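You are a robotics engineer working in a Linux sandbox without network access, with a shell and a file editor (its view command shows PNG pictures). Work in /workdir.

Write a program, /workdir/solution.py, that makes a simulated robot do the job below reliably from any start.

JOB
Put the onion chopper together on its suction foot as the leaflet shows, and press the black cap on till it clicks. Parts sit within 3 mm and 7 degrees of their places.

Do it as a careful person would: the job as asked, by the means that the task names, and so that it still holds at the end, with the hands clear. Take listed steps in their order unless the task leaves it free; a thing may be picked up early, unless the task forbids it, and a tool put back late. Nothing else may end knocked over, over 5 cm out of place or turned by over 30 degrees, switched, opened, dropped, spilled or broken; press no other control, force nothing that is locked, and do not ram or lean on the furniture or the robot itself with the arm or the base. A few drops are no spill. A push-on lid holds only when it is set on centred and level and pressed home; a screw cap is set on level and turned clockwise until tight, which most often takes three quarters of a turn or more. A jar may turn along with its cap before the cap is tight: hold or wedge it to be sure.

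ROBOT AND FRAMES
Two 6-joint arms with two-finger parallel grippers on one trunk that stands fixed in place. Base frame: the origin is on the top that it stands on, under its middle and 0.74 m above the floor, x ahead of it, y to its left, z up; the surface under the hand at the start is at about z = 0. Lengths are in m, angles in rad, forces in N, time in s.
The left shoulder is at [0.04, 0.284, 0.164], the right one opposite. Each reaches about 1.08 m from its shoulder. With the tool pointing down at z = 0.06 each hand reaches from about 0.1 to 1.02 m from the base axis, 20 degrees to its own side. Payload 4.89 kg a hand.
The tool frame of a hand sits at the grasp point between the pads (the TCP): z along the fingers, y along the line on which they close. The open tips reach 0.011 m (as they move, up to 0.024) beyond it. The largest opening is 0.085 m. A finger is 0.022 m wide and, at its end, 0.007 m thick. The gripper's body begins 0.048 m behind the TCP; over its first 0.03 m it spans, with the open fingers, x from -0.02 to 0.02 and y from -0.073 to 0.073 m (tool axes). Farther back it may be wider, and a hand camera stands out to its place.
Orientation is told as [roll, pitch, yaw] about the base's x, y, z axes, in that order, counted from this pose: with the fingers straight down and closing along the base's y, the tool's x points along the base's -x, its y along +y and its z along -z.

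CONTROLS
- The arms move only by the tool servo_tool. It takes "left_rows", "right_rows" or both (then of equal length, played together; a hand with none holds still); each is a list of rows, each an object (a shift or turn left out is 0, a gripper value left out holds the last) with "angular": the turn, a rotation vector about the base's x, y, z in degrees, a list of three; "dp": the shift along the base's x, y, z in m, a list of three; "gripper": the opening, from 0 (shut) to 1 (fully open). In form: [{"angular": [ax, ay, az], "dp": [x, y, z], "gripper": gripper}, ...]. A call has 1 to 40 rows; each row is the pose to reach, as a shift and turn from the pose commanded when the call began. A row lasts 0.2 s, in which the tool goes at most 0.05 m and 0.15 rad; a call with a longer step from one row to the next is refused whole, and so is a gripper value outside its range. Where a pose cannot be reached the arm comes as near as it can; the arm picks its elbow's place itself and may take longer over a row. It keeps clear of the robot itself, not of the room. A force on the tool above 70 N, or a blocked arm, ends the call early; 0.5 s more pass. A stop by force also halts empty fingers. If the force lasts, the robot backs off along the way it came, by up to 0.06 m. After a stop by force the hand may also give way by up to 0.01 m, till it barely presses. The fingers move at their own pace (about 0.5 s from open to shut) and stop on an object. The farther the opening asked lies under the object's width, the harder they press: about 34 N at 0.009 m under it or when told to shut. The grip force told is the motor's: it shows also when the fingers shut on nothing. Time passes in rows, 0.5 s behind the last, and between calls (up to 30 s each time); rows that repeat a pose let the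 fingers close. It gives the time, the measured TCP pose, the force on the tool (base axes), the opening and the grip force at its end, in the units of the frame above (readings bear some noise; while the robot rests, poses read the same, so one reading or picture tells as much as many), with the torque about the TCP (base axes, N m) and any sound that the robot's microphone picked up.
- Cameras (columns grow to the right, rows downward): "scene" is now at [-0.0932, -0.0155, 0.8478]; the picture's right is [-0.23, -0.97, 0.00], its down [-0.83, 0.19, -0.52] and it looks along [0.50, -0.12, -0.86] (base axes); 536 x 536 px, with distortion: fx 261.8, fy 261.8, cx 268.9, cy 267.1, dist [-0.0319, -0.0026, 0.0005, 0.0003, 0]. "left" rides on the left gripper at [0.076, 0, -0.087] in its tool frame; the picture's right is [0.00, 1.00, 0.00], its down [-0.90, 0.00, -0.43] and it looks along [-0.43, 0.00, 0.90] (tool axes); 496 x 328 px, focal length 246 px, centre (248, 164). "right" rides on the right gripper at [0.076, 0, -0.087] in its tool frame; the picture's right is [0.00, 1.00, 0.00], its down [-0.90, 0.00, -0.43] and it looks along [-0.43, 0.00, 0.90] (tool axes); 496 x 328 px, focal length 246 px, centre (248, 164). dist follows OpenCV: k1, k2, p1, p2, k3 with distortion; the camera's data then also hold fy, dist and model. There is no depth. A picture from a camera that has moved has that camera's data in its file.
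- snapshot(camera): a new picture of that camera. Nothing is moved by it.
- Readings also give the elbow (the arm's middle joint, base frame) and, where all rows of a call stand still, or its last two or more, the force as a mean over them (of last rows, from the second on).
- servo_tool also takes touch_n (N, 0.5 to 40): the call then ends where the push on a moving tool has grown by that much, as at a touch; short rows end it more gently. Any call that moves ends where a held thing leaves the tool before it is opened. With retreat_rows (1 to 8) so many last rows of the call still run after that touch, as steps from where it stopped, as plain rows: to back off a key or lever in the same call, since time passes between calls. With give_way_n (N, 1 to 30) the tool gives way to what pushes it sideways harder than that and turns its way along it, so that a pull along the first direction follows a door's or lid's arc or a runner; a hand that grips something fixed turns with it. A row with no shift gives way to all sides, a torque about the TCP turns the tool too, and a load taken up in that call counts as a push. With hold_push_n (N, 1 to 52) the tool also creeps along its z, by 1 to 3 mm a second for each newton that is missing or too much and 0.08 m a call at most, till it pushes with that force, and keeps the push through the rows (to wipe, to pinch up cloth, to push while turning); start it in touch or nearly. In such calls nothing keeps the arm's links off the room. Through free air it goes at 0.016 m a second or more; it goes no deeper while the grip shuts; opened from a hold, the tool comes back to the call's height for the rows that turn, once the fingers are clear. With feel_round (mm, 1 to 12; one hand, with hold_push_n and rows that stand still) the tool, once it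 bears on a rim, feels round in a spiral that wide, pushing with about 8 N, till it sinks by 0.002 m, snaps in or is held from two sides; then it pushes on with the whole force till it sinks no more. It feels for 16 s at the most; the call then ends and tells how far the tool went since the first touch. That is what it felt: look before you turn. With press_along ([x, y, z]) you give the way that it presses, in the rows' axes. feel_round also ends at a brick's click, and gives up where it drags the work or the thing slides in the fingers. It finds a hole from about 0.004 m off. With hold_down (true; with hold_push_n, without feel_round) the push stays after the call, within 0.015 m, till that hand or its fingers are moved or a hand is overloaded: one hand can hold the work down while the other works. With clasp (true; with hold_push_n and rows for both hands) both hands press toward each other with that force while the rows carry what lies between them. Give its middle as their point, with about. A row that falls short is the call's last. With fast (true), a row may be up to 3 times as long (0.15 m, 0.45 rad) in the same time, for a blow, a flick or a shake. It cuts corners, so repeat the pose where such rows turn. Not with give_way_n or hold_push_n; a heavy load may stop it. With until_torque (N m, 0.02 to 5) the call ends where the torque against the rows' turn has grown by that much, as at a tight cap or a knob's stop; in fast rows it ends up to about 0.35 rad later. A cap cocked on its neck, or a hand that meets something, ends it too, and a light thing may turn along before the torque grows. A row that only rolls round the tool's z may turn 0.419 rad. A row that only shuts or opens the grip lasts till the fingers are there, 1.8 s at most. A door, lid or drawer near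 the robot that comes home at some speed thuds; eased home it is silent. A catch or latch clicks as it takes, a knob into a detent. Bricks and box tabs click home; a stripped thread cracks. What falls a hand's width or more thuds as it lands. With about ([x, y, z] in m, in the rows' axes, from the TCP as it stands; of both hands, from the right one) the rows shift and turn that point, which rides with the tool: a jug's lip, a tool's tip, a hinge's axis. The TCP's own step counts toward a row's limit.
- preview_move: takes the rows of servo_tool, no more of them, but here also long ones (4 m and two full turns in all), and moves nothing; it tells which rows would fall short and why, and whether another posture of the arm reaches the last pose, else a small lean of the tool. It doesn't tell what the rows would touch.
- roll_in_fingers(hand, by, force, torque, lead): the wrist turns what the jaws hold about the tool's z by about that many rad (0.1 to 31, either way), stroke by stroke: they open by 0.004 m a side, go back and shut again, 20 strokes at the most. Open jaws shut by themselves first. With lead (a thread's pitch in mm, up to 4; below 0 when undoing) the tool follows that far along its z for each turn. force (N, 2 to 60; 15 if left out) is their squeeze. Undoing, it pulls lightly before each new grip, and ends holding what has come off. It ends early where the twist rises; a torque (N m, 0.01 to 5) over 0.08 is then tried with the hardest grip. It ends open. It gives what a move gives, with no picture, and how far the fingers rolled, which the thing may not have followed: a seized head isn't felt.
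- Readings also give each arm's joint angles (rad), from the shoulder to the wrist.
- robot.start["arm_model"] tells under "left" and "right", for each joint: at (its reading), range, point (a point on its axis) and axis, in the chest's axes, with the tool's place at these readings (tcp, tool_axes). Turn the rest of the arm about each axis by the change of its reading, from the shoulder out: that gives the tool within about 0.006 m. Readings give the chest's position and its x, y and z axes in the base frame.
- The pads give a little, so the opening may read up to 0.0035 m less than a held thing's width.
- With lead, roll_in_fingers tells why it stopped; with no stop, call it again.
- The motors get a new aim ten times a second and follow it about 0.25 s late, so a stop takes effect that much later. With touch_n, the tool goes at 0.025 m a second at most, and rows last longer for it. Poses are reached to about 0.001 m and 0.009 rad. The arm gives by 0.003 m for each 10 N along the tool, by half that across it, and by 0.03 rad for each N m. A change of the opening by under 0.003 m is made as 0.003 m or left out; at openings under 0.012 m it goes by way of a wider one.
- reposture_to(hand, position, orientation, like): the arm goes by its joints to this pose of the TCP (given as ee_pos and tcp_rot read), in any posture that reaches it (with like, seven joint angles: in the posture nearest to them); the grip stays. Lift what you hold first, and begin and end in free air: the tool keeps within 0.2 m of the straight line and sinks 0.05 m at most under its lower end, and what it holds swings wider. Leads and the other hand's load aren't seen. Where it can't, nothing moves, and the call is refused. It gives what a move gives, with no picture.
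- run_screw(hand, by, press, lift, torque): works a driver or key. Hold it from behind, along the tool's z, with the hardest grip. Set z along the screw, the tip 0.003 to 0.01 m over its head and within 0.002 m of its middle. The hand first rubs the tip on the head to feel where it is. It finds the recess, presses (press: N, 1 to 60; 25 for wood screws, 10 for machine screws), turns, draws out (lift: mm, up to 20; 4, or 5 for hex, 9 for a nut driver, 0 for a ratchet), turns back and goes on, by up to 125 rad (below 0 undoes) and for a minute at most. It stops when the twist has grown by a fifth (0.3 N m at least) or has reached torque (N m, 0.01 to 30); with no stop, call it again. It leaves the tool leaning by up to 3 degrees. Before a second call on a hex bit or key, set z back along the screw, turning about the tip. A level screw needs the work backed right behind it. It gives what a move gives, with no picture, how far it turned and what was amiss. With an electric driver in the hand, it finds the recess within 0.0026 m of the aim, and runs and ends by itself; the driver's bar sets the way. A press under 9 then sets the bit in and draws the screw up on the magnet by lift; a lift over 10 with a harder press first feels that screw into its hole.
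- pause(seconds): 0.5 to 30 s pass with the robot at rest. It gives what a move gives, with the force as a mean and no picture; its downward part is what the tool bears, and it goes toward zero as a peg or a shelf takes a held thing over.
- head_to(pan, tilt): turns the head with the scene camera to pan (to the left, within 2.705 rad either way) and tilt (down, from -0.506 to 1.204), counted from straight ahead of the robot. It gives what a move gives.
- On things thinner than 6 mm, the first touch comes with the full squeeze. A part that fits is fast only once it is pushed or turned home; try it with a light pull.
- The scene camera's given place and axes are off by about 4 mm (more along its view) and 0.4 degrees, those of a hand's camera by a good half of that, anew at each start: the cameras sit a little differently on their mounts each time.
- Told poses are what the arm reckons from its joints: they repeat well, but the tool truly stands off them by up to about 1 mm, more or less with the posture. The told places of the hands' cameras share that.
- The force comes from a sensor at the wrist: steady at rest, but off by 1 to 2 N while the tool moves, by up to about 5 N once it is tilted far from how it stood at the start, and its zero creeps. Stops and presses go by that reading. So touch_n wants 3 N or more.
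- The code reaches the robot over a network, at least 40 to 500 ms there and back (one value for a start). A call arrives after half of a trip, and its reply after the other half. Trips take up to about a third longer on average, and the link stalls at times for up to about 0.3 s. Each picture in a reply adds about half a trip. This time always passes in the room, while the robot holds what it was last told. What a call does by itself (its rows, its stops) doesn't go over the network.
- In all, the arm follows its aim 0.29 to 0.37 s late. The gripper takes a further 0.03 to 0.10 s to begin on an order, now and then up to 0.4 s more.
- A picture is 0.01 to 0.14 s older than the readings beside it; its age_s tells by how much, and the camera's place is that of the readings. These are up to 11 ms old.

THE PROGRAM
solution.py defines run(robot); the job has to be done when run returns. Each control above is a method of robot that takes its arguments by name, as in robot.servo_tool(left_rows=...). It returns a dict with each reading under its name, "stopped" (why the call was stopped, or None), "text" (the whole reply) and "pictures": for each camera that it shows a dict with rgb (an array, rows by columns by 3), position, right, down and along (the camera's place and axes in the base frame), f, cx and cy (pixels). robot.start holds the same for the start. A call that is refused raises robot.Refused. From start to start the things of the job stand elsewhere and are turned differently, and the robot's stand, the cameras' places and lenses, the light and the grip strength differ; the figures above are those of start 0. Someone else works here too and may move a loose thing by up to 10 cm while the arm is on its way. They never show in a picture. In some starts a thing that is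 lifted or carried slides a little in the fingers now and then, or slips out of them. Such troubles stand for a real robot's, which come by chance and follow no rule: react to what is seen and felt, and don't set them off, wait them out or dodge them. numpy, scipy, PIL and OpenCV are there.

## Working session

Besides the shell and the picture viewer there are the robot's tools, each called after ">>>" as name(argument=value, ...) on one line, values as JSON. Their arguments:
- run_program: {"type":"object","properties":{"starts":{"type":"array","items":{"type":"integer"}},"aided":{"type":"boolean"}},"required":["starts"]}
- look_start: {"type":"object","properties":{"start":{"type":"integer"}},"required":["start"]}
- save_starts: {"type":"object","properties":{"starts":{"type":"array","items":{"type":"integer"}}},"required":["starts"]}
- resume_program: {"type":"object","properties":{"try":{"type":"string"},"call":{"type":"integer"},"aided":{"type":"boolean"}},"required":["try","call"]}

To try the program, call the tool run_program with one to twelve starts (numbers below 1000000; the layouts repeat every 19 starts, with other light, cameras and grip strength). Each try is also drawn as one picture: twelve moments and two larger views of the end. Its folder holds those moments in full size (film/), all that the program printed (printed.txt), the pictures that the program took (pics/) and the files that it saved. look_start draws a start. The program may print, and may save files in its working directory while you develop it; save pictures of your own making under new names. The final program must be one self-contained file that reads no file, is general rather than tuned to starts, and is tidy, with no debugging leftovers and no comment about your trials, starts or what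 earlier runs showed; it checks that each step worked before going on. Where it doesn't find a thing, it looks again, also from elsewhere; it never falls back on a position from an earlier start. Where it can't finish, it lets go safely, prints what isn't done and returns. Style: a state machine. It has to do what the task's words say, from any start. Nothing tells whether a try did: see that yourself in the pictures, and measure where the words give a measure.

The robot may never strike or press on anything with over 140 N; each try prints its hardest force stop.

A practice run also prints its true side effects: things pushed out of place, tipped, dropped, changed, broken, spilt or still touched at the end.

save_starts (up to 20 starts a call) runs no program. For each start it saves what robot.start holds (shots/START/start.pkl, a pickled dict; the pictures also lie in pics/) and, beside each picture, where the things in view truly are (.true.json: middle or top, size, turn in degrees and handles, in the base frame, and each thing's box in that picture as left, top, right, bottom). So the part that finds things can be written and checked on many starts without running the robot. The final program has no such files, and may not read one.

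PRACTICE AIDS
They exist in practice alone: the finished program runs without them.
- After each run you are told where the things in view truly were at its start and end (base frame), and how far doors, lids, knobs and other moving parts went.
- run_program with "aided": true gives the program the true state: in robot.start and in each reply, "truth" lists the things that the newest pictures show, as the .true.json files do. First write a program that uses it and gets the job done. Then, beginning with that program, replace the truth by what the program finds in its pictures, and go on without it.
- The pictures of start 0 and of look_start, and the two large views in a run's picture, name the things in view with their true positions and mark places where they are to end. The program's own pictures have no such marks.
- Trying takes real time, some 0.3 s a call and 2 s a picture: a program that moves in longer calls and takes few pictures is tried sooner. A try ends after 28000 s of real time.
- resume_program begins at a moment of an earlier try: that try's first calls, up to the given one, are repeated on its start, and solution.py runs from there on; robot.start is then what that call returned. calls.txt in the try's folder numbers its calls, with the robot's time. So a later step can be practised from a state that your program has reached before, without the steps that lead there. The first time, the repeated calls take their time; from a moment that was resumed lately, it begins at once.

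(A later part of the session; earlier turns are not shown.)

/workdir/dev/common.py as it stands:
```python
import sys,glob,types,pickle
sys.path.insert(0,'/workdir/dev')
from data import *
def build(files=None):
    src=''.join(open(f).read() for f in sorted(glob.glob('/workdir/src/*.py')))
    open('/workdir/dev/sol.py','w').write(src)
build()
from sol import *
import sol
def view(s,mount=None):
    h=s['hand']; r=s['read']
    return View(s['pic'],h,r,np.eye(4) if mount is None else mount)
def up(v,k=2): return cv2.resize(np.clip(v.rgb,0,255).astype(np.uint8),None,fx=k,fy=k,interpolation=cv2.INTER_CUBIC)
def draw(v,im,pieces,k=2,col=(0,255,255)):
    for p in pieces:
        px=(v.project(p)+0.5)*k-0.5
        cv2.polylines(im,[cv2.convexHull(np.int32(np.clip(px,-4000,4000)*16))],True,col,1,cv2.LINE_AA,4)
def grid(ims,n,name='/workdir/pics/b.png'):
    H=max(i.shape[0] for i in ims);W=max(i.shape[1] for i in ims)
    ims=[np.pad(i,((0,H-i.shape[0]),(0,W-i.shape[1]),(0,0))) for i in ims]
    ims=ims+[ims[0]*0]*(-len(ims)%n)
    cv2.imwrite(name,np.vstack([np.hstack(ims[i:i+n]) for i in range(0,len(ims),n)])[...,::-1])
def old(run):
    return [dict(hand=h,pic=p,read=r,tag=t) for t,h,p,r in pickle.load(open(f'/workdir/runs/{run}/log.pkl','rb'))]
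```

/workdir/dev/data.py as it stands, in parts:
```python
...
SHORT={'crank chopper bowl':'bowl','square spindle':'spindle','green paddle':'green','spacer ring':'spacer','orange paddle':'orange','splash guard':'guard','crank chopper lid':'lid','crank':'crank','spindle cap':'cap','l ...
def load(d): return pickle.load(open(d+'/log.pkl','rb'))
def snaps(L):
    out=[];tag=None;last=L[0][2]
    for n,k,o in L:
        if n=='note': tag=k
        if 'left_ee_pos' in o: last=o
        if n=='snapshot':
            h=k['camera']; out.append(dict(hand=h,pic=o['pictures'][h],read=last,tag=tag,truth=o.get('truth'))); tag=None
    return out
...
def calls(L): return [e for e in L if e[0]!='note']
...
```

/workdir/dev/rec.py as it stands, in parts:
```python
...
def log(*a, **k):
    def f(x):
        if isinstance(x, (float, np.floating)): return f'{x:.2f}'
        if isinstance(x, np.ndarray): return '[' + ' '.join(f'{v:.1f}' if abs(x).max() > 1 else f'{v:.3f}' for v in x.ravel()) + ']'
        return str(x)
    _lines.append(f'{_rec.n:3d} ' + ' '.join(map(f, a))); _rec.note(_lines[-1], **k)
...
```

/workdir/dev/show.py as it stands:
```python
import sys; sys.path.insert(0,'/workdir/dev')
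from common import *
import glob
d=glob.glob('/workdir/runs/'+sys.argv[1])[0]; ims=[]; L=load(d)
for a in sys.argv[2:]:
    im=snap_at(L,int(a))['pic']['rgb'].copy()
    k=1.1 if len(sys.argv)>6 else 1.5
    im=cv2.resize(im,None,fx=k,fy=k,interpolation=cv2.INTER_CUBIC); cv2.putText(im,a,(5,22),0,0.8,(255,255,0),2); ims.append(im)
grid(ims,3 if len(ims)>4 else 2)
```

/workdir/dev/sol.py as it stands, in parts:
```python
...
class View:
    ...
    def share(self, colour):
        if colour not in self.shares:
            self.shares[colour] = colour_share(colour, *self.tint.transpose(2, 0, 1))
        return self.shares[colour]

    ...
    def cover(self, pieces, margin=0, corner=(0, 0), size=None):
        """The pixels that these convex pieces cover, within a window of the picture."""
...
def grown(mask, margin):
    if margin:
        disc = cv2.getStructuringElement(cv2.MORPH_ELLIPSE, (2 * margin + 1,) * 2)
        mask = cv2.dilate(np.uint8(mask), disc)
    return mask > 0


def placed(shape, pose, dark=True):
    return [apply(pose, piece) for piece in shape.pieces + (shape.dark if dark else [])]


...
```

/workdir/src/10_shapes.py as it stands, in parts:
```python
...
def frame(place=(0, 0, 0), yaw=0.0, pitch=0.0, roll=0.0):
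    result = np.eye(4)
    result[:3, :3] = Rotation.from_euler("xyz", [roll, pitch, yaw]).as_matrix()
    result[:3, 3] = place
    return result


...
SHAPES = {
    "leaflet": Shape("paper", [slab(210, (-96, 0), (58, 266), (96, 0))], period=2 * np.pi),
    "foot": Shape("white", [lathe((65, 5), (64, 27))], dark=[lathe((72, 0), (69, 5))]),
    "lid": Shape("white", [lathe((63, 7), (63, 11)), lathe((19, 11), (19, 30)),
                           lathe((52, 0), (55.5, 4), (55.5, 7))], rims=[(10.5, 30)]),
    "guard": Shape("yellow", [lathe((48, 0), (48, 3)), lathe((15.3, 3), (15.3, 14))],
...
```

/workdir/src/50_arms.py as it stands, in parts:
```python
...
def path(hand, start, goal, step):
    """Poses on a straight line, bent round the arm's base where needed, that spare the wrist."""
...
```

>>> run_program(starts=[3], aided=true)

```text
start 3: the program ran to its end; ended at 771 s after 360 calls; force stops 0; side effects: none; picture: runs/017_start3/film.png
truly, at the start (base frame, m): crank chopper bowl middle [0.459, 0.011, 0.04], turned -145.0 degrees; square spindle middle [0.38, -0.323, 0.062], turned 9.0 degrees; green paddle middle [0.268, -0.047, 0.01], turned -180.0 degrees; spacer ring middle [0.514, 0.189, 0.007], turned 127.0 degrees; orange paddle middle [0.367, 0.184, 0.01], turned -143.0 degrees; splash guard middle [0.422, -0.58, 0.007], turned 47.0 degrees; crank chopper lid middle [0.225, -0.242, 0.015], turned -142.0 degrees; leaflet middle [0.691, -0.023, 0.133], turned -89.0 degrees
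truly, at the end (base frame, m): crank chopper bowl middle [0.371, -0.15, 0.056], turned -167.0 degrees; crank chopper lid middle [0.371, -0.151, 0.103], turned -121.0 degrees; crank middle [0.371, -0.181, 0.14], turned -90.0 degrees; spindle cap middle [0.371, -0.15, 0.143], turned 103.0 degrees
The chopper is together and the cap has clicked.
```

```bash
cd /workdir; cat runs/017_start3/log.txt | cut -c1-170
```

```text
 26   find leaflet 6 0.42 [690.8 -24.2 -0.0] 0.00
 26   find foot 6 0.85 [372.9 -150.6 -0.0] 0.00
 26   find lid 6 0.79 [228.9 -242.2 0.0] 0.00
 26   find guard 6 0.79 [425.4 -582.9 0.0] 0.00
 26   find green 6 0.61 [271.2 -45.5 0.0] 0.00
 26   find orange 6 0.63 [368.1 184.8 0.0] 0.00
 26   find spacer 6 0.60 [515.6 190.3 0.0] 0.00
 26   find crank 6 0.64 [155.4 -508.2 -0.0] 0.00
 26   find spindle 6 0.58 [382.3 -324.0 -0.0] 0.00
 26   find cap 6 0.46 [270.9 -410.2 -0.0] 0.00
 26   find bowl 6 0.41 [460.8 11.8 0.0] 0.00
 26 SURVEY -> CALIBRATE cpu 17.8
 41   cal 0.92 [371.5 -149.9]
 60   cal 0.91 [370.6 -149.1]
 60 CALIBRATE -> APPROACH cpu 4.0
 66 APPROACH -> AIM bowl right [0.461 0.012 0.047] lean 0.00 twist 0.19 32 True cpu 2.2
 67   find bowl 1 0.40 [459.8 9.8 0.0] 0.00
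 67   fit bowl 0.94 [0.0 0.0 0.0 0.0 0.0 0.0]
 67 AIM -> GRIP cpu 0.2
 74 GRIP -> CARRY cpu 0.0
 76 CARRY -> THREAD cpu 0.2
 77   hold bowl 0.85 [-0.7 0.0 -1.2 0.0 0.7 0.0]
 80 THREAD -> RELEASE short 2.23 cpu 0.2
 83 RELEASE -> CHECK cpu 0.0
 89   fit bowl 0.75 [-1.4 -0.3 -1.0 0.0 0.0 0.0]
 89 CHECK -> APPROACH cpu 0.2
 91 APPROACH -> AIM spindle right [0.382 -0.324 0.117] lean 0.00 twist 0.48 40 True cpu 0.2
 92   find spindle 1 0.71 [380.8 -323.6 -0.0] 0.00
 92   fit spindle 0.96 [-0.5 0.0 0.0 0.0 0.0 -3.9]
 92 AIM -> GRIP cpu 0.1
 99 GRIP -> CARRY cpu 0.0
101 CARRY -> THREAD cpu 0.2
102   hold spindle 1.00 [0.4 0.0 -0.7 0.0 -0.3 0.0]
105 THREAD -> RELEASE short 0.14 cpu 0.1
108 RELEASE -> CHECK cpu 0.0
114   fit spindle 0.99 [1.2 -0.2 -2.2 0.0 0.0 -0.4]
114 CHECK -> APPROACH cpu 0.3
116 APPROACH -> AIM green right [0.271 -0.046 0.029] lean 0.00 twist -0.74 55 True cpu 0.2
117   find green 1 0.72 [268.7 -46.5 -0.0] 0.00
117   fit green 0.96 [-0.4 0.0 0.0 0.0 0.0 -0.1]
117 AIM -> GRIP cpu 0.2
124 GRIP -> CARRY cpu 0.0
126 CARRY -> THREAD cpu 0.4
127   hold green 0.82 [-1.0 0.0 -0.9 0.0 0.1 -0.1]
132 THREAD -> RELEASE short 44.81 cpu 0.3
135 RELEASE -> CHECK cpu 0.0
141   fit green 0.87 [-0.7 -1.2 -0.5 0.0 0.0 -2.4]
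141   bestfit shaft 0.71 [1.1 -0.7 0.0 0.0 0.0 -0.9] -1.28 0.00
141 CHECK -> APPROACH cpu 0.3
147 APPROACH -> AIM spacer left [0.516 0.190 0.026] lean 0.00 twist -0.19 57 True cpu 1.8
148   find spacer 1 0.61 [513.7 189.6 0.0] 0.00
148   fit spacer 0.93 [-0.4 0.0 0.0 0.0 0.0 0.0]
148 AIM -> GRIP cpu 0.1
157 GRIP -> CARRY cpu 0.0
159 CARRY -> THREAD cpu 0.4
160   hold spacer 0.98 [0.4 0.0 -0.5 0.0 1.2 0.0]
165 THREAD -> RELEASE short 28.39 cpu 0.1
168 RELEASE -> CHECK cpu 0.0
174   fit spacer 0.78 [0.6 0.8 -0.7 0.0 0.0 0.0]
174   bestfit shaft 0.70 [0.2 0.5 0.0 0.0 0.0 -0.6] -1.85 0.00
174 CHECK -> APPROACH cpu 0.3
176 APPROACH -> AIM orange left [0.368 0.185 0.029] lean 0.00 twist 0.96 55 True cpu 0.3
177   find orange 1 0.64 [367.9 184.4 -0.0] 0.00
177   fit orange 0.95 [-0.7 0.2 0.0 0.0 0.0 0.6]
177 AIM -> GRIP cpu 0.2
186 GRIP -> CARRY cpu 0.0
188 CARRY -> THREAD cpu 0.3
189   hold orange 0.93 [-0.1 0.0 -0.2 0.0 0.1 -0.1]
194 THREAD -> RELEASE short 10.31 cpu 0.3
197 RELEASE -> CHECK cpu 0.0
203   fit orange 0.85 [0.5 -0.6 -0.9 0.0 0.0 0.1]
203   bestfit shaft 0.84 [0.0 -0.4 0.0 0.0 0.0 0.0] -1.82 -2.00
203 CHECK -> APPROACH cpu 0.3
209 APPROACH -> AIM guard right [0.425 -0.583 0.028] lean 0.00 twist -0.03 56 True cpu 1.7
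210   find guard 1 0.78 [422.3 -580.6 0.0] 0.00
210   fit guard 1.00 [0.0 -0.1 0.0 0.0 0.0 0.0]
210 AIM -> GRIP cpu 0.1
219 GRIP -> CARRY cpu 0.0
221 CARRY -> THREAD cpu 0.4
222   hold guard 0.91 [0.1 0.0 -1.6 0.0 0.0 0.0]
225 THREAD -> RELEASE short 0.74 cpu 0.2
228 RELEASE -> CHECK cpu 0.0
234   fit guard 0.98 [0.9 -0.2 -1.5 0.0 0.0 0.0]
234   bestfit shaft 0.58 [-0.1 -0.8 0.0 0.0 0.0 1.0] -0.83 -2.00
234 CHECK -> APPROACH cpu 0.3
241 APPROACH -> AIM lid left [0.229 -0.242 0.037] lean 0.00 twist -0.05 64 True cpu 2.2
242   find lid 1 0.80 [224.9 -241.2 0.0] 0.00
242   fit lid 0.99 [-0.2 0.1 0.0 0.0 0.0 0.0]
242 AIM -> GRIP cpu 0.1
251 GRIP -> CARRY cpu 0.0
253 CARRY -> THREAD cpu 0.2
254   hold lid 0.94 [0.4 0.0 -1.1 0.0 0.1 0.0]
259 THREAD -> RELEASE short 0.47 cpu 0.2
262 RELEASE -> CHECK cpu 0.0
268   fit lid 0.90 [0.2 -0.2 -1.2 0.0 0.0 0.0]
268   bestfit shaft 0.50 [-0.3 0.5 0.0 0.0 0.0 -0.3] -1.18 -2.00
268 CHECK -> APPROACH cpu 0.3
272   unreachable right hand would fall short: row 15, 16, 17, 18 (row 15: the arm would meet the robot's body; short by 0.01 m and 0.035 rad; no clear posture reaches 
273   unreachable right hand would fall short: row 15, 16, 17, 18 (row 15: the arm would meet the robot's body; short by 0.032 m and 0.0 rad; no clear posture reaches t
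274   unreachable right hand would fall short: row 18, 19, 20 (row 18: the arm would meet the robot's body; short by 0.015 m and 0.0 rad; another posture of the arm rea
275   unreachable right hand would fall short: row 18, 19, 20 (row 18: the arm would meet the robot's body; short by 0.015 m and 0.0 rad; another posture of the arm rea
276   unreachable right hand would fall short: row 16, 17, 18 (row 16: the arm would meet the robot's body; short by 0.016 m and 0.0 rad; another posture of the arm rea
277   unreachable right hand would fall short: row 16, 17, 18 (row 16: the arm would meet the robot's body; short by 0.016 m and 0.0 rad; another posture of the arm rea
280 APPROACH -> AIM crank right [0.214 -0.470 0.047] lean 0.50 twist 0.61 46 False cpu 4.2
281   find crank 1 0.77 [151.4 -507.3 -0.0] 0.00
281   fit crank 0.82 [-0.1 -0.1 0.0 0.0 0.0 -0.5]
281 AIM -> GRIP cpu 0.3
285 GRIP -> SET_DOWN cpu 0.0
288   hold crank 0.93 [-1.3 1.3 1.5 0.0 0.2 -0.1]
295 SET_DOWN -> APPROACH cpu 1.3
297 APPROACH -> AIM crank right [0.370 -0.480 0.026] lean 0.00 twist -0.94 55 True cpu 0.3
298   find crank 1 0.66 [372.0 -480.5 -0.0] 0.00
298   fit crank 0.69 [-1.6 -0.7 0.0 0.0 0.0 0.4]
298 AIM -> GRIP cpu 0.3
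305 GRIP -> CARRY cpu 0.0
307 CARRY -> THREAD cpu 0.4
308   hold crank 0.74 [0.0 0.0 -0.6 0.0 0.3 0.5]
312 THREAD -> RELEASE short -0.59 cpu 0.3
318 RELEASE -> CHECK cpu 0.0
324   fit crank 0.57 [0.4 1.0 -1.5 0.0 0.0 -1.4]
324   bestfit shaft 0.64 [0.8 0.4 0.0 0.0 0.0 0.0] 0.05 -1.00
324 CHECK -> APPROACH cpu 0.3
331 APPROACH -> AIM cap left [0.271 -0.410 0.027] lean 0.00 twist -0.01 52 True cpu 2.1
332   find cap 1 0.55 [269.2 -409.6 -0.0] 0.00
332   fit cap 0.94 [-1.5 0.2 0.0 0.0 0.0 0.0]
332 AIM -> GRIP cpu 0.1
339 GRIP -> CARRY cpu 0.0
341 CARRY -> THREAD cpu 0.3
342   hold cap 1.00 [0.1 0.0 0.1 0.0 -0.1 0.0]
346 THREAD -> PRESS short 1.08 cpu 0.1
347   heard snap
347 PRESS -> RELEASE cpu 0.0
350 RELEASE -> CHECK cpu 0.0
356   fit cap 0.78 [0.8 0.4 -1.4 0.0 0.0 0.0]
356 CHECK -> FINISH cpu 0.3
360 FINISH -> END cpu 1.1
```

>>> run_program(starts=[38,39,40,42,43,44,45,46,47,48,49,50], aided=true)

```text
start 38: the program ran to its end; ended at 677 s after 330 calls; force stops 0; side effects: none; picture: runs/018_start38/film.png
truly, at the start (base frame, m): crank chopper bowl middle [0.419, 0.071, 0.04], turned -106.0 degrees; square spindle middle [0.469, 0.315, 0.062], turned 71.0 degrees; green paddle middle [0.277, 0.166, 0.01], turned -116.0 degrees; spacer ring middle [0.432, 0.23, 0.007], turned 125.0 degrees; orange paddle middle [0.279, 0.045, 0.01], turned -51.0 degrees; splash guard middle [0.349, -0.417, 0.007], turned 165.0 degrees; crank chopper lid middle [0.189, -0.205, 0.015], turned -131.0 degrees; spindle cap middle [0.397, -0.042, 0.008], turned -56.0 degrees; leaflet middle [0.7, -0.231, 0.133], turned -91.0 degrees
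truly, at the end (base frame, m): crank chopper bowl middle [0.371, -0.151, 0.056], turned -129.0 degrees; crank chopper lid middle [0.371, -0.151, 0.103], turned -106.0 degrees; crank middle [0.371, -0.182, 0.14], turned -91.0 degrees; spindle cap middle [0.371, -0.152, 0.143], turned -16.0 degrees
The chopper is together and the cap has clicked.

start 39: the program ran to its end; ended at 669 s after 339 calls; force stops 0; side effects: none; picture: runs/018_start39/film.png
truly, at the start (base frame, m): crank chopper bowl middle [0.399, 0.073, 0.04], turned -114.0 degrees; square spindle middle [0.52, 0.082, 0.062], turned 107.0 degrees; green paddle middle [0.439, 0.333, 0.01], turned -122.0 degrees; spacer ring middle [0.226, 0.234, 0.007], turned 93.0 degrees; orange paddle middle [0.383, 0.245, 0.01], turned -179.0 degrees; splash guard middle [0.428, -0.525, 0.007], turned 34.0 degrees; crank chopper lid middle [0.445, -0.242, 0.015], turned 110.0 degrees; crank middle [0.134, -0.267, 0.022], turned -29.0 degrees; spindle cap middle [0.204, -0.14, 0.008], turned -12.0 degrees; leaflet middle [0.672, -0.002, 0.133], turned -95.0 degrees
truly, at the end (base frame, m): crank chopper bowl middle [0.37, -0.099, 0.056], turned -136.0 degrees; square spindle middle [0.37, -0.1, 0.082], turned -1.0 degrees; crank chopper lid middle [0.371, -0.1, 0.103], turned 134.0 degrees; crank middle [0.371, -0.131, 0.14], turned -90.0 degrees; spindle cap middle [0.37, -0.1, 0.143], turned -37.0 degrees
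The chopper is together and the cap has clicked.

start 40: the program ran to its end; ended at 674 s after 336 calls; force stops 0; side effects: none; picture: runs/018_start40/film.png
truly, at the start (base frame, m): crank chopper bowl middle [0.299, 0.13, 0.04], turned 9.0 degrees; square spindle middle [0.17, -0.039, 0.062], turned 112.0 degrees; green paddle middle [0.158, 0.043, 0.01], turned -156.0 degrees; spacer ring middle [0.399, 0.011, 0.007], turned 146.0 degrees; orange paddle middle [0.197, 0.319, 0.01], turned -90.0 degrees; crank chopper lid middle [0.367, -0.377, 0.015], turned -78.0 degrees; crank middle [0.163, -0.234, 0.022], turned 29.0 degrees; spindle cap middle [0.286, -0.044, 0.008], turned 14.0 degrees; leaflet middle [0.605, -0.132, 0.133], turned -92.0 degrees
truly, at the end (base frame, m): crank chopper bowl middle [0.271, -0.151, 0.056], turned -37.0 degrees; crank chopper lid middle [0.271, -0.151, 0.103], turned -33.0 degrees; crank middle [0.272, -0.181, 0.14], turned -89.0 degrees; spindle cap middle [0.271, -0.15, 0.143], turned 39.0 degrees
The chopper is together and the cap has clicked.

start 42: the program ran to its end; ended at 735 s after 376 calls; force stops 0; side effects: none; picture: runs/018_start42/film.png
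truly, at the start (base frame, m): crank chopper bowl middle [0.507, 0.222, 0.04], turned -96.0 degrees; square spindle middle [0.499, 0.336, 0.062], turned -65.0 degrees; green paddle middle [0.196, 0.139, 0.01], turned -50.0 degrees; spacer ring middle [0.285, 0.055, 0.007], turned -23.0 degrees; orange paddle middle [0.318, 0.284, 0.01], turned 133.0 degrees; splash guard middle [0.419, -0.389, 0.007], turned -172.0 degrees; crank chopper lid middle [0.372, -0.199, 0.015], turned 92.0 degrees; crank middle [0.163, -0.24, 0.022], turned 37.0 degrees; spindle cap middle [0.202, -0.062, 0.008], turned 23.0 degrees; leaflet middle [0.623, -0.175, 0.133], turned -87.0 degrees
truly, at the end (base frame, m): crank chopper bowl middle [0.37, -0.051, 0.056], turned -140.0 degrees; square spindle middle [0.37, -0.05, 0.082], turned -90.0 degrees; crank chopper lid middle [0.371, -0.05, 0.103], turned 114.0 degrees; crank middle [0.371, -0.081, 0.14], turned -89.0 degrees; spindle cap middle [0.371, -0.05, 0.143], turned -1.0 degrees
CARRY (guard): it slipped out of the fingers
The chopper is together and the cap has clicked.

start 43: the program ran to its end; ended at 939 s after 406 calls; force stops 0; side effects: none; picture: runs/018_start43/film.png
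truly, at the start (base frame, m): crank chopper bowl middle [0.412, 0.104, 0.04], turned -14.0 degrees; square spindle middle [0.303, 0.175, 0.062], turned 97.0 degrees; green paddle middle [0.157, 0.008, 0.01], turned 170.0 degrees; spacer ring middle [0.193, 0.137, 0.007], turned 82.0 degrees; orange paddle middle [0.484, 0.305, 0.01], turned -122.0 degrees; splash guard middle [0.48, -0.407, 0.007], turned 150.0 degrees; crank chopper lid middle [0.405, -0.227, 0.015], turned 51.0 degrees; crank middle [0.247, -0.367, 0.022], turned 61.0 degrees; spindle cap middle [0.247, -0.14, 0.008], turned 64.0 degrees; leaflet middle [0.677, -0.019, 0.133], turned -85.0 degrees
truly, at the end (base frame, m): crank chopper bowl middle [0.37, -0.051, 0.056], turned -37.0 degrees; square spindle middle [0.371, -0.05, 0.082], turned 91.0 degrees; crank chopper lid middle [0.371, -0.05, 0.103], turned 92.0 degrees; crank middle [0.372, -0.081, 0.14], turned -89.0 degrees; spindle cap middle [0.371, -0.05, 0.143], turned 87.0 degrees
CARRY (crank): it slipped out of the fingers
The chopper is together and the cap has clicked.

start 44: the program ran to its end; ended at 1113 s after 500 calls; force stops 0; side effects: none; picture: runs/018_start44/film.png
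truly, at the start (base frame, m): crank chopper bowl middle [0.145, 0.031, 0.04], turned 72.0 degrees; square spindle middle [0.415, 0.0, 0.062], turned 155.0 degrees; green paddle middle [0.243, 0.339, 0.01], turned -105.0 degrees; spacer ring middle [0.314, 0.211, 0.007], turned 0.0 degrees; orange paddle middle [0.578, 0.26, 0.01], turned 83.0 degrees; splash guard middle [0.483, -0.476, 0.007], turned -96.0 degrees; crank chopper lid middle [0.333, -0.205, 0.015], turned -57.0 degrees; crank middle [0.121, -0.303, 0.022], turned 66.0 degrees; spindle cap middle [0.306, -0.415, 0.008], turned 113.0 degrees; leaflet middle [0.636, -0.083, 0.133], turned -87.0 degrees
truly, at the end (base frame, m): crank chopper bowl middle [0.32, -0.05, 0.056], turned 141.0 degrees; square spindle middle [0.321, -0.05, 0.082], turned 180.0 degrees; crank chopper lid middle [0.321, -0.049, 0.103], turned -35.0 degrees; crank middle [0.121, -0.303, 0.022], turned 66.0 degrees; spindle cap middle [0.306, -0.415, 0.008], turned 113.0 degrees
GRIP (crank): the fingers met something on their way down
GRIP (crank): the fingers met something on their way down
GRIP (crank): the fingers met something on their way down
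GRIP (crank): the fingers met something on their way down
GRIP (crank): the fingers met something on their way down
GRIP (crank): the fingers met something on their way down
Not done: fitting the crank, cap.

start 45: the program ran to its end; ended at 1292 s after 618 calls; force stops 0; side effects: none; picture: runs/018_start45/film.png
truly, at the start (base frame, m): crank chopper bowl middle [0.448, 0.135, 0.04], turned -143.0 degrees; square spindle middle [0.183, 0.033, 0.062], turned -162.0 degrees; green paddle middle [0.272, 0.15, 0.01], turned -102.0 degrees; spacer ring middle [0.372, 0.406, 0.007], turned -87.0 degrees; orange paddle middle [0.418, 0.315, 0.01], turned 105.0 degrees; splash guard middle [0.619, -0.302, 0.007], turned 18.0 degrees; crank chopper lid middle [0.465, -0.219, 0.015], turned 79.0 degrees; crank middle [0.158, -0.145, 0.022], turned -155.0 degrees; spindle cap middle [0.328, -0.202, 0.008], turned -87.0 degrees; leaflet middle [0.678, 0.014, 0.133], turned -89.0 degrees
truly, at the end (base frame, m): crank chopper bowl middle [0.448, 0.135, 0.04], turned -143.0 degrees; square spindle middle [0.183, 0.033, 0.062], turned -162.0 degrees; green paddle middle [0.272, 0.15, 0.01], turned -102.0 degrees; spacer ring middle [0.372, 0.406, 0.007], turned -87.0 degrees; orange paddle middle [0.418, 0.315, 0.01], turned 105.0 degrees; splash guard middle [0.619, -0.302, 0.007], turned 18.0 degrees; crank chopper lid middle [0.465, -0.219, 0.015], turned 79.0 degrees; crank middle [0.158, -0.145, 0.022], turned -155.0 degrees; spindle cap middle [0.328, -0.202, 0.008], turned -87.0 degrees
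CALIBRATE (bowl): the foot's outline does not fit
CALIBRATE (bowl): the foot's outline does not fit
CALIBRATE (bowl): the foot's outline does not fit
CALIBRATE (bowl): the foot's outline does not fit
CALIBRATE (bowl): the foot's outline does not fit
CALIBRATE (bowl): the foot's outline does not fit
CALIBRATE (bowl): the foot's outline does not fit
CALIBRATE (bowl): the foot's outline does not fit
CALIBRATE (bowl): the foot's outline does not fit
CALIBRATE (bowl): the foot's outline does not fit
CALIBRATE (bowl): the foot's outline does not fit
CALIBRATE (bowl): the foot's outline does not fit
CALIBRATE (bowl): the foot's outline does not fit
CALIBRATE (bowl): the foot's outline does not fit
CALIBRATE (bowl): the foot's outline does not fit
Not done: fitting the bowl, spindle, green, spacer, orange, guard, lid, crank, cap.

start 46: the program ran to its end; ended at 666 s after 336 calls; force stops 0; side effects: none; picture: runs/018_start46/film.png
truly, at the start (base frame, m): crank chopper bowl middle [0.217, 0.0, 0.04], turned 80.0 degrees; square spindle middle [0.474, -0.057, 0.062], turned -178.0 degrees; green paddle middle [0.26, 0.18, 0.01], turned -84.0 degrees; spacer ring middle [0.463, 0.059, 0.007], turned -166.0 degrees; orange paddle middle [0.373, 0.249, 0.01], turned -72.0 degrees; splash guard middle [0.33, -0.393, 0.007], turned 28.0 degrees; crank chopper lid middle [0.424, -0.204, 0.015], turned -72.0 degrees; crank middle [0.197, -0.331, 0.022], turned 15.0 degrees; spindle cap middle [0.298, -0.2, 0.008], turned 160.0 degrees; leaflet middle [0.626, -0.092, 0.133], turned -87.0 degrees
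truly, at the end (base frame, m): crank chopper bowl middle [0.371, -0.05, 0.056], turned 80.0 degrees; square spindle middle [0.371, -0.05, 0.082], turned -178.0 degrees; crank chopper lid middle [0.371, -0.049, 0.103], turned -70.0 degrees; crank middle [0.372, -0.081, 0.14], turned -88.0 degrees; spindle cap middle [0.371, -0.05, 0.143], turned -177.0 degrees
The chopper is together and the cap has clicked.

start 47: the program ran to its end; ended at 675 s after 347 calls; force stops 0; side effects: none; picture: runs/018_start47/film.png
truly, at the start (base frame, m): crank chopper bowl middle [0.371, 0.127, 0.04], turned 62.0 degrees; square spindle middle [0.247, 0.019, 0.062], turned 28.0 degrees; green paddle middle [0.237, 0.174, 0.01], turned 61.0 degrees; spacer ring middle [0.38, 0.288, 0.007], turned 16.0 degrees; orange paddle middle [0.273, 0.314, 0.01], turned 83.0 degrees; splash guard middle [0.379, -0.252, 0.007], turned 170.0 degrees; crank chopper lid middle [0.285, -0.407, 0.015], turned -70.0 degrees; crank middle [0.1, -0.142, 0.022], turned 13.0 degrees; spindle cap middle [0.179, -0.253, 0.008], turned 34.0 degrees; leaflet middle [0.673, -0.053, 0.133], turned -92.0 degrees
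truly, at the end (base frame, m): crank chopper bowl middle [0.371, -0.051, 0.056], turned 37.0 degrees; crank chopper lid middle [0.37, -0.051, 0.103], turned -48.0 degrees; crank middle [0.372, -0.081, 0.14], turned -88.0 degrees; spindle cap middle [0.371, -0.051, 0.143], turned 59.0 degrees
The chopper is together and the cap has clicked.

start 48: the program ran to its end; ended at 656 s after 342 calls; force stops 0; side effects: none; picture: runs/018_start48/film.png
truly, at the start (base frame, m): crank chopper bowl middle [0.457, 0.308, 0.04], turned 79.0 degrees; square spindle middle [0.016, 0.132, 0.062], turned -108.0 degrees; green paddle middle [0.343, 0.091, 0.01], turned 122.0 degrees; orange paddle middle [0.222, 0.169, 0.01], turned 130.0 degrees; splash guard middle [0.38, -0.253, 0.007], turned 0.0 degrees; crank chopper lid middle [0.189, -0.251, 0.015], turned 77.0 degrees; crank middle [0.276, -0.388, 0.022], turned -29.0 degrees; spindle cap middle [0.12, 0.016, 0.008], turned 146.0 degrees; leaflet middle [0.587, -0.049, 0.133], turned -90.0 degrees
truly, at the end (base frame, m): crank chopper bowl middle [0.27, -0.051, 0.056], turned 35.0 degrees; crank chopper lid middle [0.271, -0.05, 0.103], turned 102.0 degrees; crank middle [0.27, -0.081, 0.14], turned -91.0 degrees; spindle cap middle [0.27, -0.051, 0.143], turned -106.0 degrees
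The chopper is together and the cap has clicked.

start 49: the program ran to its end; ended at 1143 s after 468 calls; force stops 0; side effects: none; picture: runs/018_start49/film.png
truly, at the start (base frame, m): crank chopper bowl middle [0.439, 0.133, 0.04], turned 98.0 degrees; square spindle middle [0.36, -0.176, 0.062], turned 177.0 degrees; green paddle middle [0.293, 0.148, 0.01], turned -137.0 degrees; spacer ring middle [0.372, 0.296, 0.007], turned -48.0 degrees; orange paddle middle [0.456, 0.347, 0.01], turned 98.0 degrees; splash guard middle [0.464, -0.254, 0.007], turned 84.0 degrees; crank chopper lid middle [0.134, -0.227, 0.015], turned -167.0 degrees; crank middle [0.338, -0.303, 0.022], turned 118.0 degrees; spindle cap middle [0.197, -0.392, 0.008], turned -136.0 degrees; leaflet middle [0.685, 0.051, 0.133], turned -87.0 degrees
truly, at the end (base frame, m): crank chopper bowl middle [0.371, -0.05, 0.056], turned 67.0 degrees; crank chopper lid middle [0.371, -0.051, 0.103], turned -154.0 degrees; crank middle [0.372, -0.082, 0.14], turned -89.0 degrees; spindle cap middle [0.371, -0.051, 0.143], turned -47.0 degrees
AIM (bowl): it is not where it was
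CARRY (bowl): it slipped out of the fingers
CARRY (lid): it slipped out of the fingers
The chopper is together and the cap has clicked.

start 50: the program ran to its end; ended at 841 s after 457 calls; force stops 0; side effects: none; picture: runs/018_start50/film.png
truly, at the start (base frame, m): crank chopper bowl middle [0.38, 0.125, 0.04], turned -102.0 degrees; square spindle middle [0.317, 0.343, 0.062], turned -171.0 degrees; spacer ring middle [0.274, 0.053, 0.007], turned 165.0 degrees; orange paddle middle [0.004, 0.108, 0.01], turned 134.0 degrees; splash guard middle [0.315, -0.443, 0.007], turned 90.0 degrees; crank chopper lid middle [0.368, -0.235, 0.015], turned 153.0 degrees; crank middle [0.193, -0.272, 0.022], turned 66.0 degrees; leaflet middle [0.608, -0.167, 0.133], turned -92.0 degrees
truly, at the end (base frame, m): crank chopper bowl middle [0.27, -0.099, 0.056], turned -121.0 degrees; crank chopper lid middle [0.27, -0.099, 0.103], turned -163.0 degrees; crank middle [0.272, -0.131, 0.14], turned -88.0 degrees; spindle cap middle [0.27, -0.1, 0.143], turned -57.0 degrees
AIM (bowl): it is not where it was
The chopper is together and the cap has clicked.
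```

```bash
cd /workdir; mkdir -p bak; cp -r src bak/v3; head -22 runs/018_start45/log.txt | cut -c1-150; echo; grep -n -m1 -B8 -A8 'GRIP RAISED' runs/018_start44/log.txt | cut -c1-220; python3 dev/show.py 018_start45 $(python3 - <<'E'
import sys; sys.path.insert(0,'/workdir/dev')
from data import *
C=calls(load('/workdir/runs/018_start45')); S=[i for i,c in enumerate(C) if c[0]=='snapshot']; print(*S[:12])
E
)
```

```text
 26   find leaflet 6 0.49 [679.3 17.4 0.0] 0.00
 26   find foot 6 0.68 [461.5 -218.2 0.0] 0.00
 26   find lid 6 0.50 [367.2 -49.1 0.0] 0.00
 26   find guard 6 0.65 [618.4 -297.6 0.0] 0.00
 26   find green 6 0.59 [272.1 148.5 0.0] 0.00
 26   find orange 6 0.57 [419.6 312.8 0.0] 0.00
 26   find spacer 6 0.56 [372.8 404.1 0.0] 0.00
 26   find crank 6 0.57 [181.8 -131.9 -0.0] 0.00
 26   find spindle 6 0.53 [182.1 32.1 -0.0] 0.00
 26   find cap 6 0.37 [328.4 -202.3 -0.0] 0.00
 26   find bowl 6 0.44 [447.9 133.2 0.0] 0.00
 26 SURVEY -> CALIBRATE cpu 18.5
 41   cal 0.38 [464.2 -218.4]
 41 CALIBRATE RAISED Setback("the foot's outline does not fit")
 42 RECOVER -> SURVEY cpu 0.0
 65   find leaflet 6 0.49 [679.4 15.8 0.0] 0.00
 65   find foot 6 0.68 [462.7 -217.1 0.0] 0.00
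 65   find lid 6 0.49 [366.9 -49.8 -0.0] 0.00
 65   find guard 6 0.67 [619.3 -297.1 0.0] 0.00
 65   find green 6 0.60 [272.7 148.9 0.0] 0.00
 65   find orange 6 0.57 [419.8 313.3 0.0] 0.00
 65   find spacer 6 0.53 [373.1 403.5 0.0] 0.00

96-263   bestfit shaft 0.49 [-0.4 -0.4 0.0 0.0 0.0 0.6] -0.84 180.00
97-263 CHECK -> APPROACH cpu 0.3
98-267   unreachable left hand would fall short: row 23, 24 (row 23: the arm would meet the other arm; short by 0.038 m and 0.0 rad; no clear posture reaches the last pose
99-268   unreachable left hand would fall short: row 23, 24 (row 23: the arm would meet the other arm; short by 0.038 m and 0.0 rad; no clear posture reaches the last pose
100-272 APPROACH -> AIM crank left [0.112 -0.325 0.029] lean 0.30 twist -0.71 55 True cpu 3.6
101-273   find crank 1 0.66 [108.6 -329.6 -0.0] 0.00
102-273   fit crank 0.75 [0.6 -0.9 0.0 0.0 0.0 2.1]
103-273 AIM -> GRIP cpu 0.3
104:278 GRIP RAISED Setback('the fingers met something on their way down')
105-280 RECOVER -> SURVEY cpu 0.0
106-303   find crank 6 0.65 [106.9 -329.1 -0.0] 0.00
107-303   find cap 6 0.46 [305.0 -412.7 -0.0] 0.00
108-303 SURVEY -> APPROACH cpu 3.3
109-307   unreachable left hand would fall short: row 24, 25 (row 24: the arm would meet the other arm; short by 0.042 m and 0.0 rad; no clear posture reaches the last pose
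110-308   unreachable left hand would fall short: row 24, 25 (row 24: the arm would meet the other arm; short by 0.042 m and 0.0 rad; no clear posture reaches the last pose
111-312 APPROACH -> AIM crank left [0.109 -0.325 0.029] lean 0.30 twist -0.77 55 True cpu 3.5
112-313   find crank 1 0.65 [110.4 -330.8 -0.0] 0.00
```

View /workdir/pics/b.png

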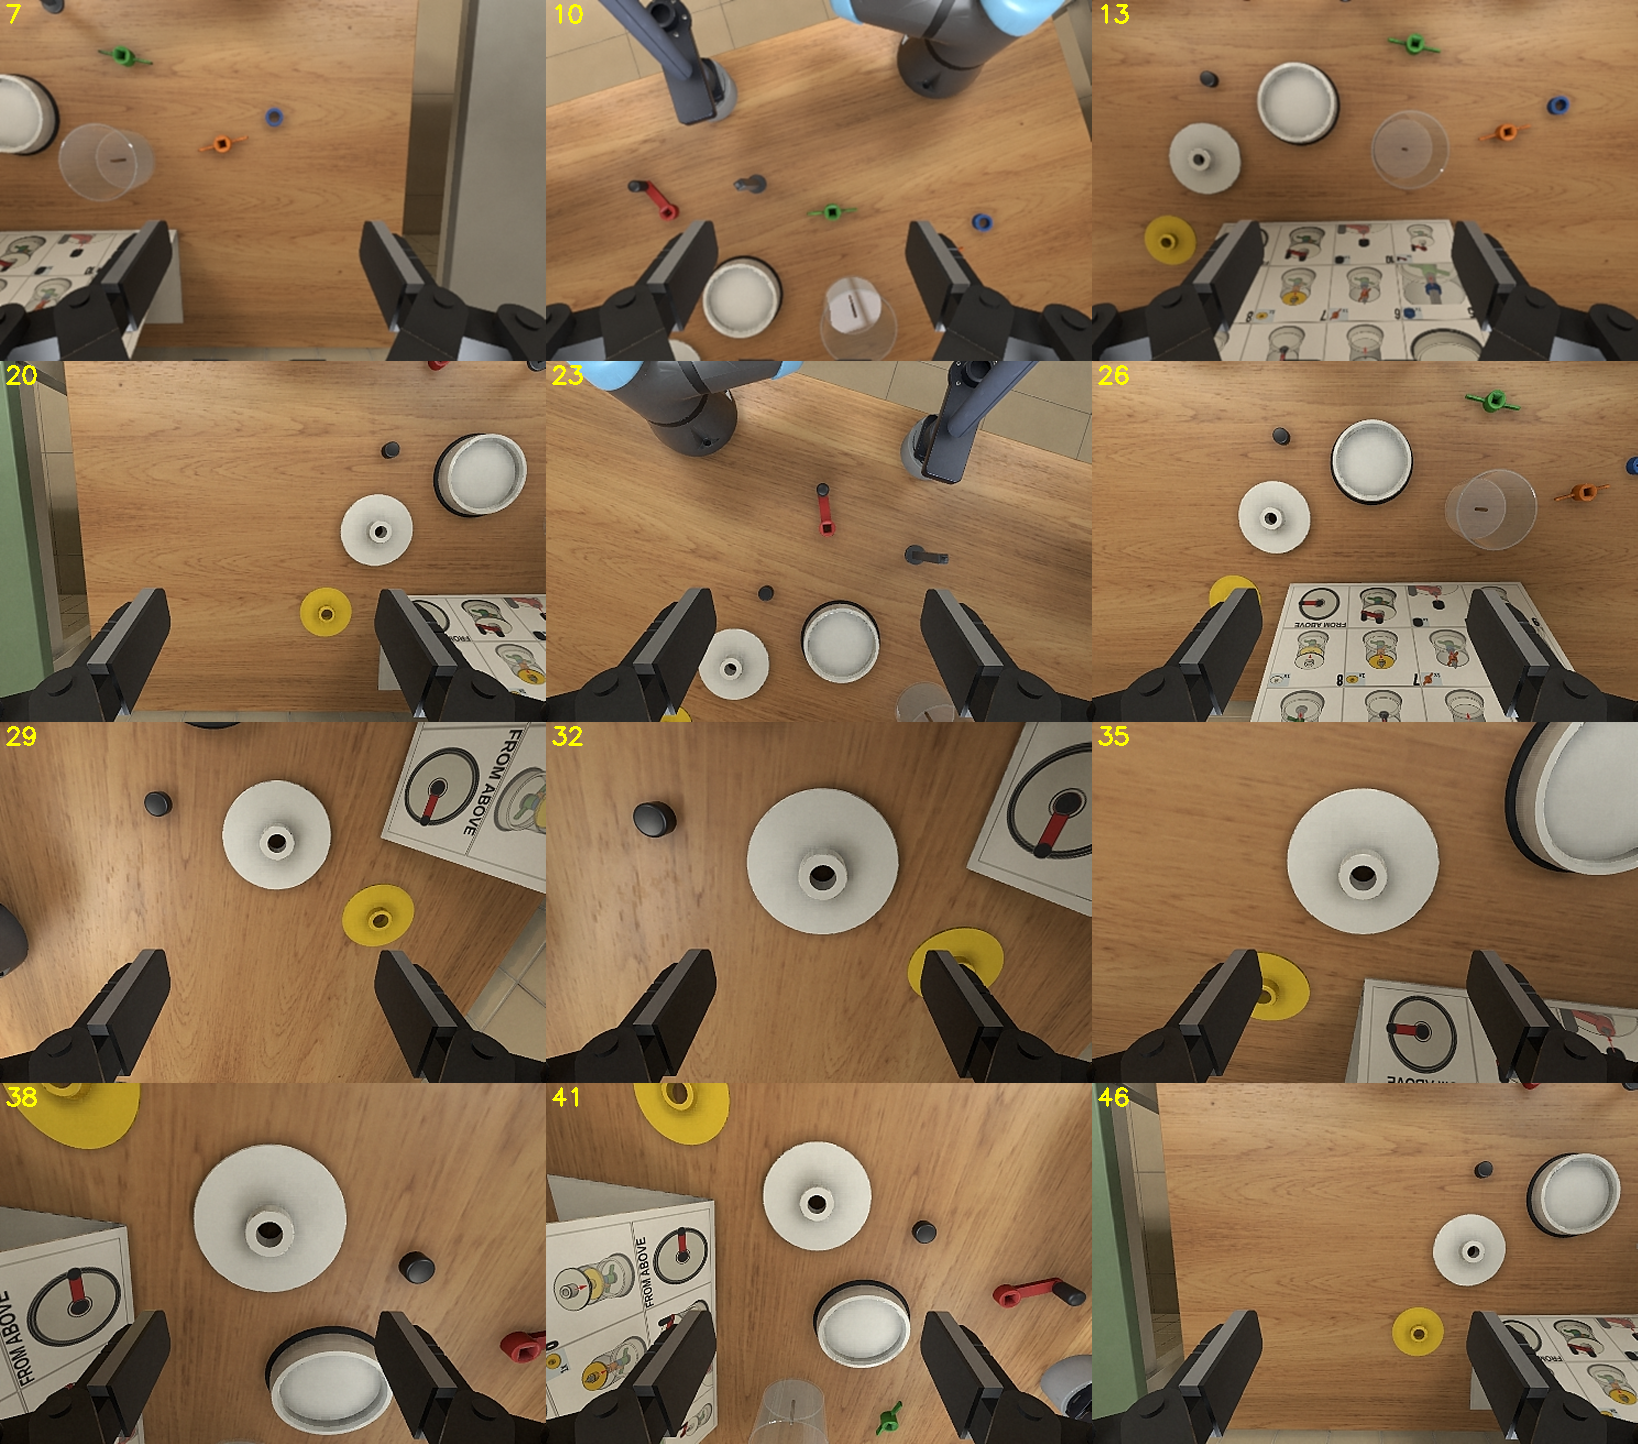

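```bash
cd /workdir/dev; cat > col2.py <<'E'
from common import *
import json
def start_truth(L):
    T={}
    for n,k,o in L[:80]:
        for t in o.get('truth',[]) or []:
            c=np.array(t['centre']); y=np.radians(t['yaw']); n=SHORT.get(t['name'],t['name'])
            if n=='crank': c[:2]-=0.030*np.array([np.cos(y),np.sin(y)])
            if n=='leaflet': y+=np.pi/2
            T.setdefault(n,frame((c[0],c[1],0),y))
    return T
def first_views(L): return [view(s) for s in snaps(L) if s['hand']!='scene'][:6]
def runs(): return [d for d in sorted(glob.glob('/workdir/runs/*')) if int(d.split('/')[-1][:3])>=9 and glob.glob(d+'/log.pkl') and int(d.split('/')[-1][:3]) not in (11,13,14,16)]
if __name__=='__main__':
    R={}
    for d in runs():
        L=load(d); T=start_truth(L)
        for v in first_views(L):
            for n in ('lid','spacer','cap','spindle','green','orange','guard','crank','bowl'):
                if n not in T: continue
                m=v.cover(placed(SHAPES[n],T[n],dark=False)); m=~grown(~m,2)&v.clear&~v.cover([p for o in T if o!=n for p in placed(SHAPES[o],T[o])])
                if m.sum()>15:
                    t=np.median(v.tint[m],0); R.setdefault(n,[]).append([t[0],t[1],t[1]-t[0],t[2],v.share(SHAPES[n].colour)[m].mean()])
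    for n,A in R.items():
        A=np.array(A); print(n,len(A))
        for lab,c in zip(('red','blue','pale','light','share'),A.T): print('   ',lab,np.percentile(c,[0,2,10,50,90,98,100]).round(2))
E
python3 col2.py; cd ..; python3 - <<'E'
import sys; sys.path.insert(0,'/workdir/dev')
from data import *
C=calls(load('/workdir/runs/018_start44'))
for i in range(274,280):
    n,k,o=C[i]; print(i,n,len(k.get('left_rows',[])),o.get('left_ee_pos'),o.get('left_tcp_rot'),o.get('left_contact_force'),o.get('left_ft_torque'),o['stopped'], o['text'].split('\n')[-1][:200])
E
```

```text
274 servo_tool 3 [0.1119, -0.3252, 0.1186] [0.0, -0.298, -1.97] [-0.8, -0.4, -0.9] [0.03, -0.09, 0.03] None head pan, tilt: [-0.103, 1.147]
275 servo_tool 4 [0.112, -0.3252, 0.0939] [0.0, -0.298, -1.979] [-0.5, -1.0, -0.2] [0.13, -0.06, 0.02] None head pan, tilt: [-0.103, 1.147]
276 servo_tool 2 [0.1111, -0.326, 0.0938] [0.004, -0.307, -1.988] [-0.9, -0.6, -0.9] [0.06, -0.1, 0.04] None head pan, tilt: [-0.103, 1.147]
277 servo_tool 2 [0.1123, -0.325, 0.0935] [0.0, -0.299, -1.988] [-0.8, -1.5, -1.4] [0.16, -0.07, 0.02] None head pan, tilt: [-0.103, 1.147]
278 servo_tool 18 [0.1123, -0.3249, 0.0924] [0.0, -0.299, -1.988] [-0.5, -1.3, -0.6] [0.14, -0.06, 0.0] None head pan, tilt: [-0.103, 1.147]
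279 servo_tool 9 [0.1122, -0.3249, 0.2496] [0.0, -0.299, -1.988] [-0.5, -1.6, -1.4] [0.17, -0.04, 0.0] None head pan, tilt: [-0.103, 1.147]Traceback (most recent call last):
  File "/workdir/dev/col2.py", line 21, in <module>
    m=v.cover(placed(SHAPES[n],T[n],dark=False)); m=~grown(~m,2)&v.clear&~v.cover([p for o in T if o!=n for p in placed(SHAPES[o],T[o])])
                                                                                                                        ~~~~~~^^^
KeyError: 'long divider'
```

```bash
cd /workdir/dev; sed -i 's/            T.setdefault(n,frame/            if n in SHAPES: T.setdefault(n,frame/' col2.py; python3 col2.py; cd ..; python3 - <<'E'
import sys; sys.path.insert(0,'/workdir/dev')
from data import *
C=calls(load('/workdir/runs/018_start44'))
print(C[278][2]['text']); 
for i in (267,269,270,271): print(i,C[i][0],C[i][2]['text'][:400] if C[i][0]=='preview_move' else '', list(C[i][1].values())[0][-3:] if C[i][0]=='preview_move' else '')
E
```

```text
spacer 201
    red [-0.72 -0.64 -0.58 -0.43 -0.28 -0.21 -0.05]
    blue [0.25 0.47 0.54 0.68 0.77 0.79 0.83]
    pale [0.3  0.68 0.82 1.11 1.34 1.42 1.54]
    light [-1.25 -1.09 -0.87 -0.54 -0.31 -0.16  0.07]
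    share [0.22 0.48 0.55 0.73 0.85 0.98 1.  ]
spindle 181
    red [-0.32 -0.3  -0.26 -0.19 -0.16 -0.13 -0.04]
    blue [0.1  0.21 0.24 0.29 0.35 0.38 0.39]
    pale [0.14 0.32 0.41 0.48 0.62 0.68 0.7 ]
    light [-1.21 -1.03 -0.85 -0.59 -0.43 -0.29 -0.05]
    share [0.3  0.63 0.81 0.94 0.99 1.   1.  ]
green 186
    red [-0.89 -0.87 -0.84 -0.79 -0.73 -0.37 -0.05]
    blue [-0.73 -0.64 -0.48 -0.37 -0.28 -0.04  0.13]
    pale [-0.01  0.07  0.29  0.42  0.5   0.53  0.55]
    light [-1.22 -1.09 -0.88 -0.53 -0.27 -0.08  0.15]
    share [0.   0.61 0.88 0.99 1.   1.   1.  ]
orange 165
    red [0.24 0.25 0.27 0.3  0.35 0.37 0.38]
    blue [-0.76 -0.63 -0.56 -0.4  -0.31 -0.24 -0.21]
    pale [-1.13 -0.99 -0.91 -0.69 -0.56 -0.49 -0.45]
    light [-0.94 -0.86 -0.69 -0.33 -0.13 -0.01  0.14]
    share [0.64 0.73 0.87 0.99 1.   1.   1.  ]
bowl 233
    red [-0.2  -0.19 -0.16 -0.11 -0.08 -0.06  0.02]
    blue [0.   0.12 0.13 0.17 0.22 0.25 0.29]
    pale [-0.02  0.18  0.22  0.27  0.38  0.45  0.49]
    light [-0.38 -0.24 -0.18 -0.06  0.09  0.23  0.29]
    share [0.2  0.54 0.61 0.73 0.89 0.96 0.99]
lid 193
    red [-0.3  -0.29 -0.28 -0.27 -0.26 -0.25 -0.21]
    blue [0.26 0.28 0.3  0.32 0.33 0.35 0.35]
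    pale [0.47 0.53 0.56 0.59 0.61 0.63 0.64]
    light [-0.8   0.21  0.39  0.56  0.67  0.77  0.9 ]
    share [0.29 0.91 0.96 0.98 1.   1.   1.  ]
cap 179
    red [-0.29 -0.28 -0.27 -0.25 -0.17 -0.01  0.02]
    blue [-0.05  0.05  0.27  0.34  0.36  0.37  0.38]
    pale [-0.06  0.06  0.45  0.58  0.64  0.65  0.66]
    light [-1.6  -1.42 -1.03 -0.77 -0.46 -0.23 -0.15]
    share [0.   0.2  0.49 0.84 0.98 1.   1.  ]
guard 160
    red [-0.14 -0.13 -0.12 -0.1  -0.09 -0.07  0.01]
    blue [-0.89 -0.87 -0.85 -0.76 -0.61 -0.34 -0.11]
    pale [-0.82 -0.78 -0.76 -0.66 -0.48 -0.21 -0.12]
    light [-0.4  -0.23 -0.09  0.08  0.2   0.31  0.51]
    share [0.21 0.54 0.95 0.98 1.   1.   1.  ]
crank 154
    red [-0.23 -0.12  0.19  0.66  0.81  0.86  0.91]
    blue [0.01 0.12 0.17 0.24 0.29 0.33 0.36]
    pale [-0.69 -0.66 -0.58 -0.41  0.02  0.37  0.59]
    light [-1.5  -1.25 -0.95 -0.62 -0.34 -0.18 -0.04]
    share [0.01 0.03 0.43 0.84 0.96 0.99 1.  ]
t: 598.7
left_ee_pos: [0.1123, -0.3249, 0.0924]
left_tcp_rot: [0.0, -0.299, -1.988]
left_contact_force: [-0.5, -1.3, -0.6]
left_ft_torque: [0.14, -0.06, 0.0]
left_grip_width: 0.0553
left_gripper_force: 0.1
left_joint angles: [1.255, 0.611, 0.0, 1.529, 2.363, 1.374, -0.71]
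left_elbow: [0.1291, 0.1859, 0.5121]
left hand out of reach, approached as far as the arm can: row 2 (row 2: the arm would meet the robot's body; short by 0.007 m and 0.0 rad)
right_ee_pos: [-0.2717, -0.6428, 0.3603]
right_tcp_rot: [-0.003, -0.005, -2.888]
right_contact_force: [0.0, -0.6, -0.4]
right_ft_torque: [0.11, 0.0, 0.0]
right_grip_width: 0.0852
right_gripper_force: 0.1
right_joint angles: [-2.89, -0.274, 0.0, 1.772, 1.503, 1.574, -0.002]
right_elbow: [0.1731, -0.398, 0.573]
left joints allow a turn about the tool's z of: [0.0, -0.698]
chest position: [0.0, 0.0002, 0.164]
chest axes: [[1.0, 0.0, 0.0], [0.0, 1.0, 0.0], [0.0, 0.0, 1.0]]
head pan, tilt: [-0.103, 1.147]
267 preview_move left hand would fall short: row 23, 24 (row 23: the arm would meet the other arm; short by 0.038 m and 0.0 rad; no clear posture reaches the last pose from here; it does with the tool turned by [-0.244, -0.105, 0.035] rad about the base axes) [{'dp': [0.3832606696892999, -0.9703530427879612, -0.24184138746744205], 'angular': [13.466536744169678, -28.39324656409772, -276.43004984422765]}, {'dp': [0.38326066968929995, -0.9703530427879609, -0.28684138746744203], 'angular': [13.466536744169685, -28.39324656409772, -276.43004984422765]}, {'dp': [0.38326066968929995, -0.9703530427879609, -0.3318413874674421], 'angular': [13.466536744169685, -28.39324656409772, -276.43004984422765]}]
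269 preview_move every row is in reach [{'dp': [0.38412990311980655, -0.9682798894652729, -0.2410499091805875], 'angular': [27.21235564316794, -55.89019101075551, -270.06036070035515]}, {'dp': [0.38412990311980655, -0.9682798894652729, -0.2860499091805875], 'angular': [27.212355643168053, -55.890191010755494, -270.06036070035515]}, {'dp': [0.38412990311980655, -0.9682798894652729, -0.33104990918058746], 'angular': [27.212355643168053, -55.890191010755494, -270.06036070035515]}]
270 servo_tool  
271 servo_tool  
```

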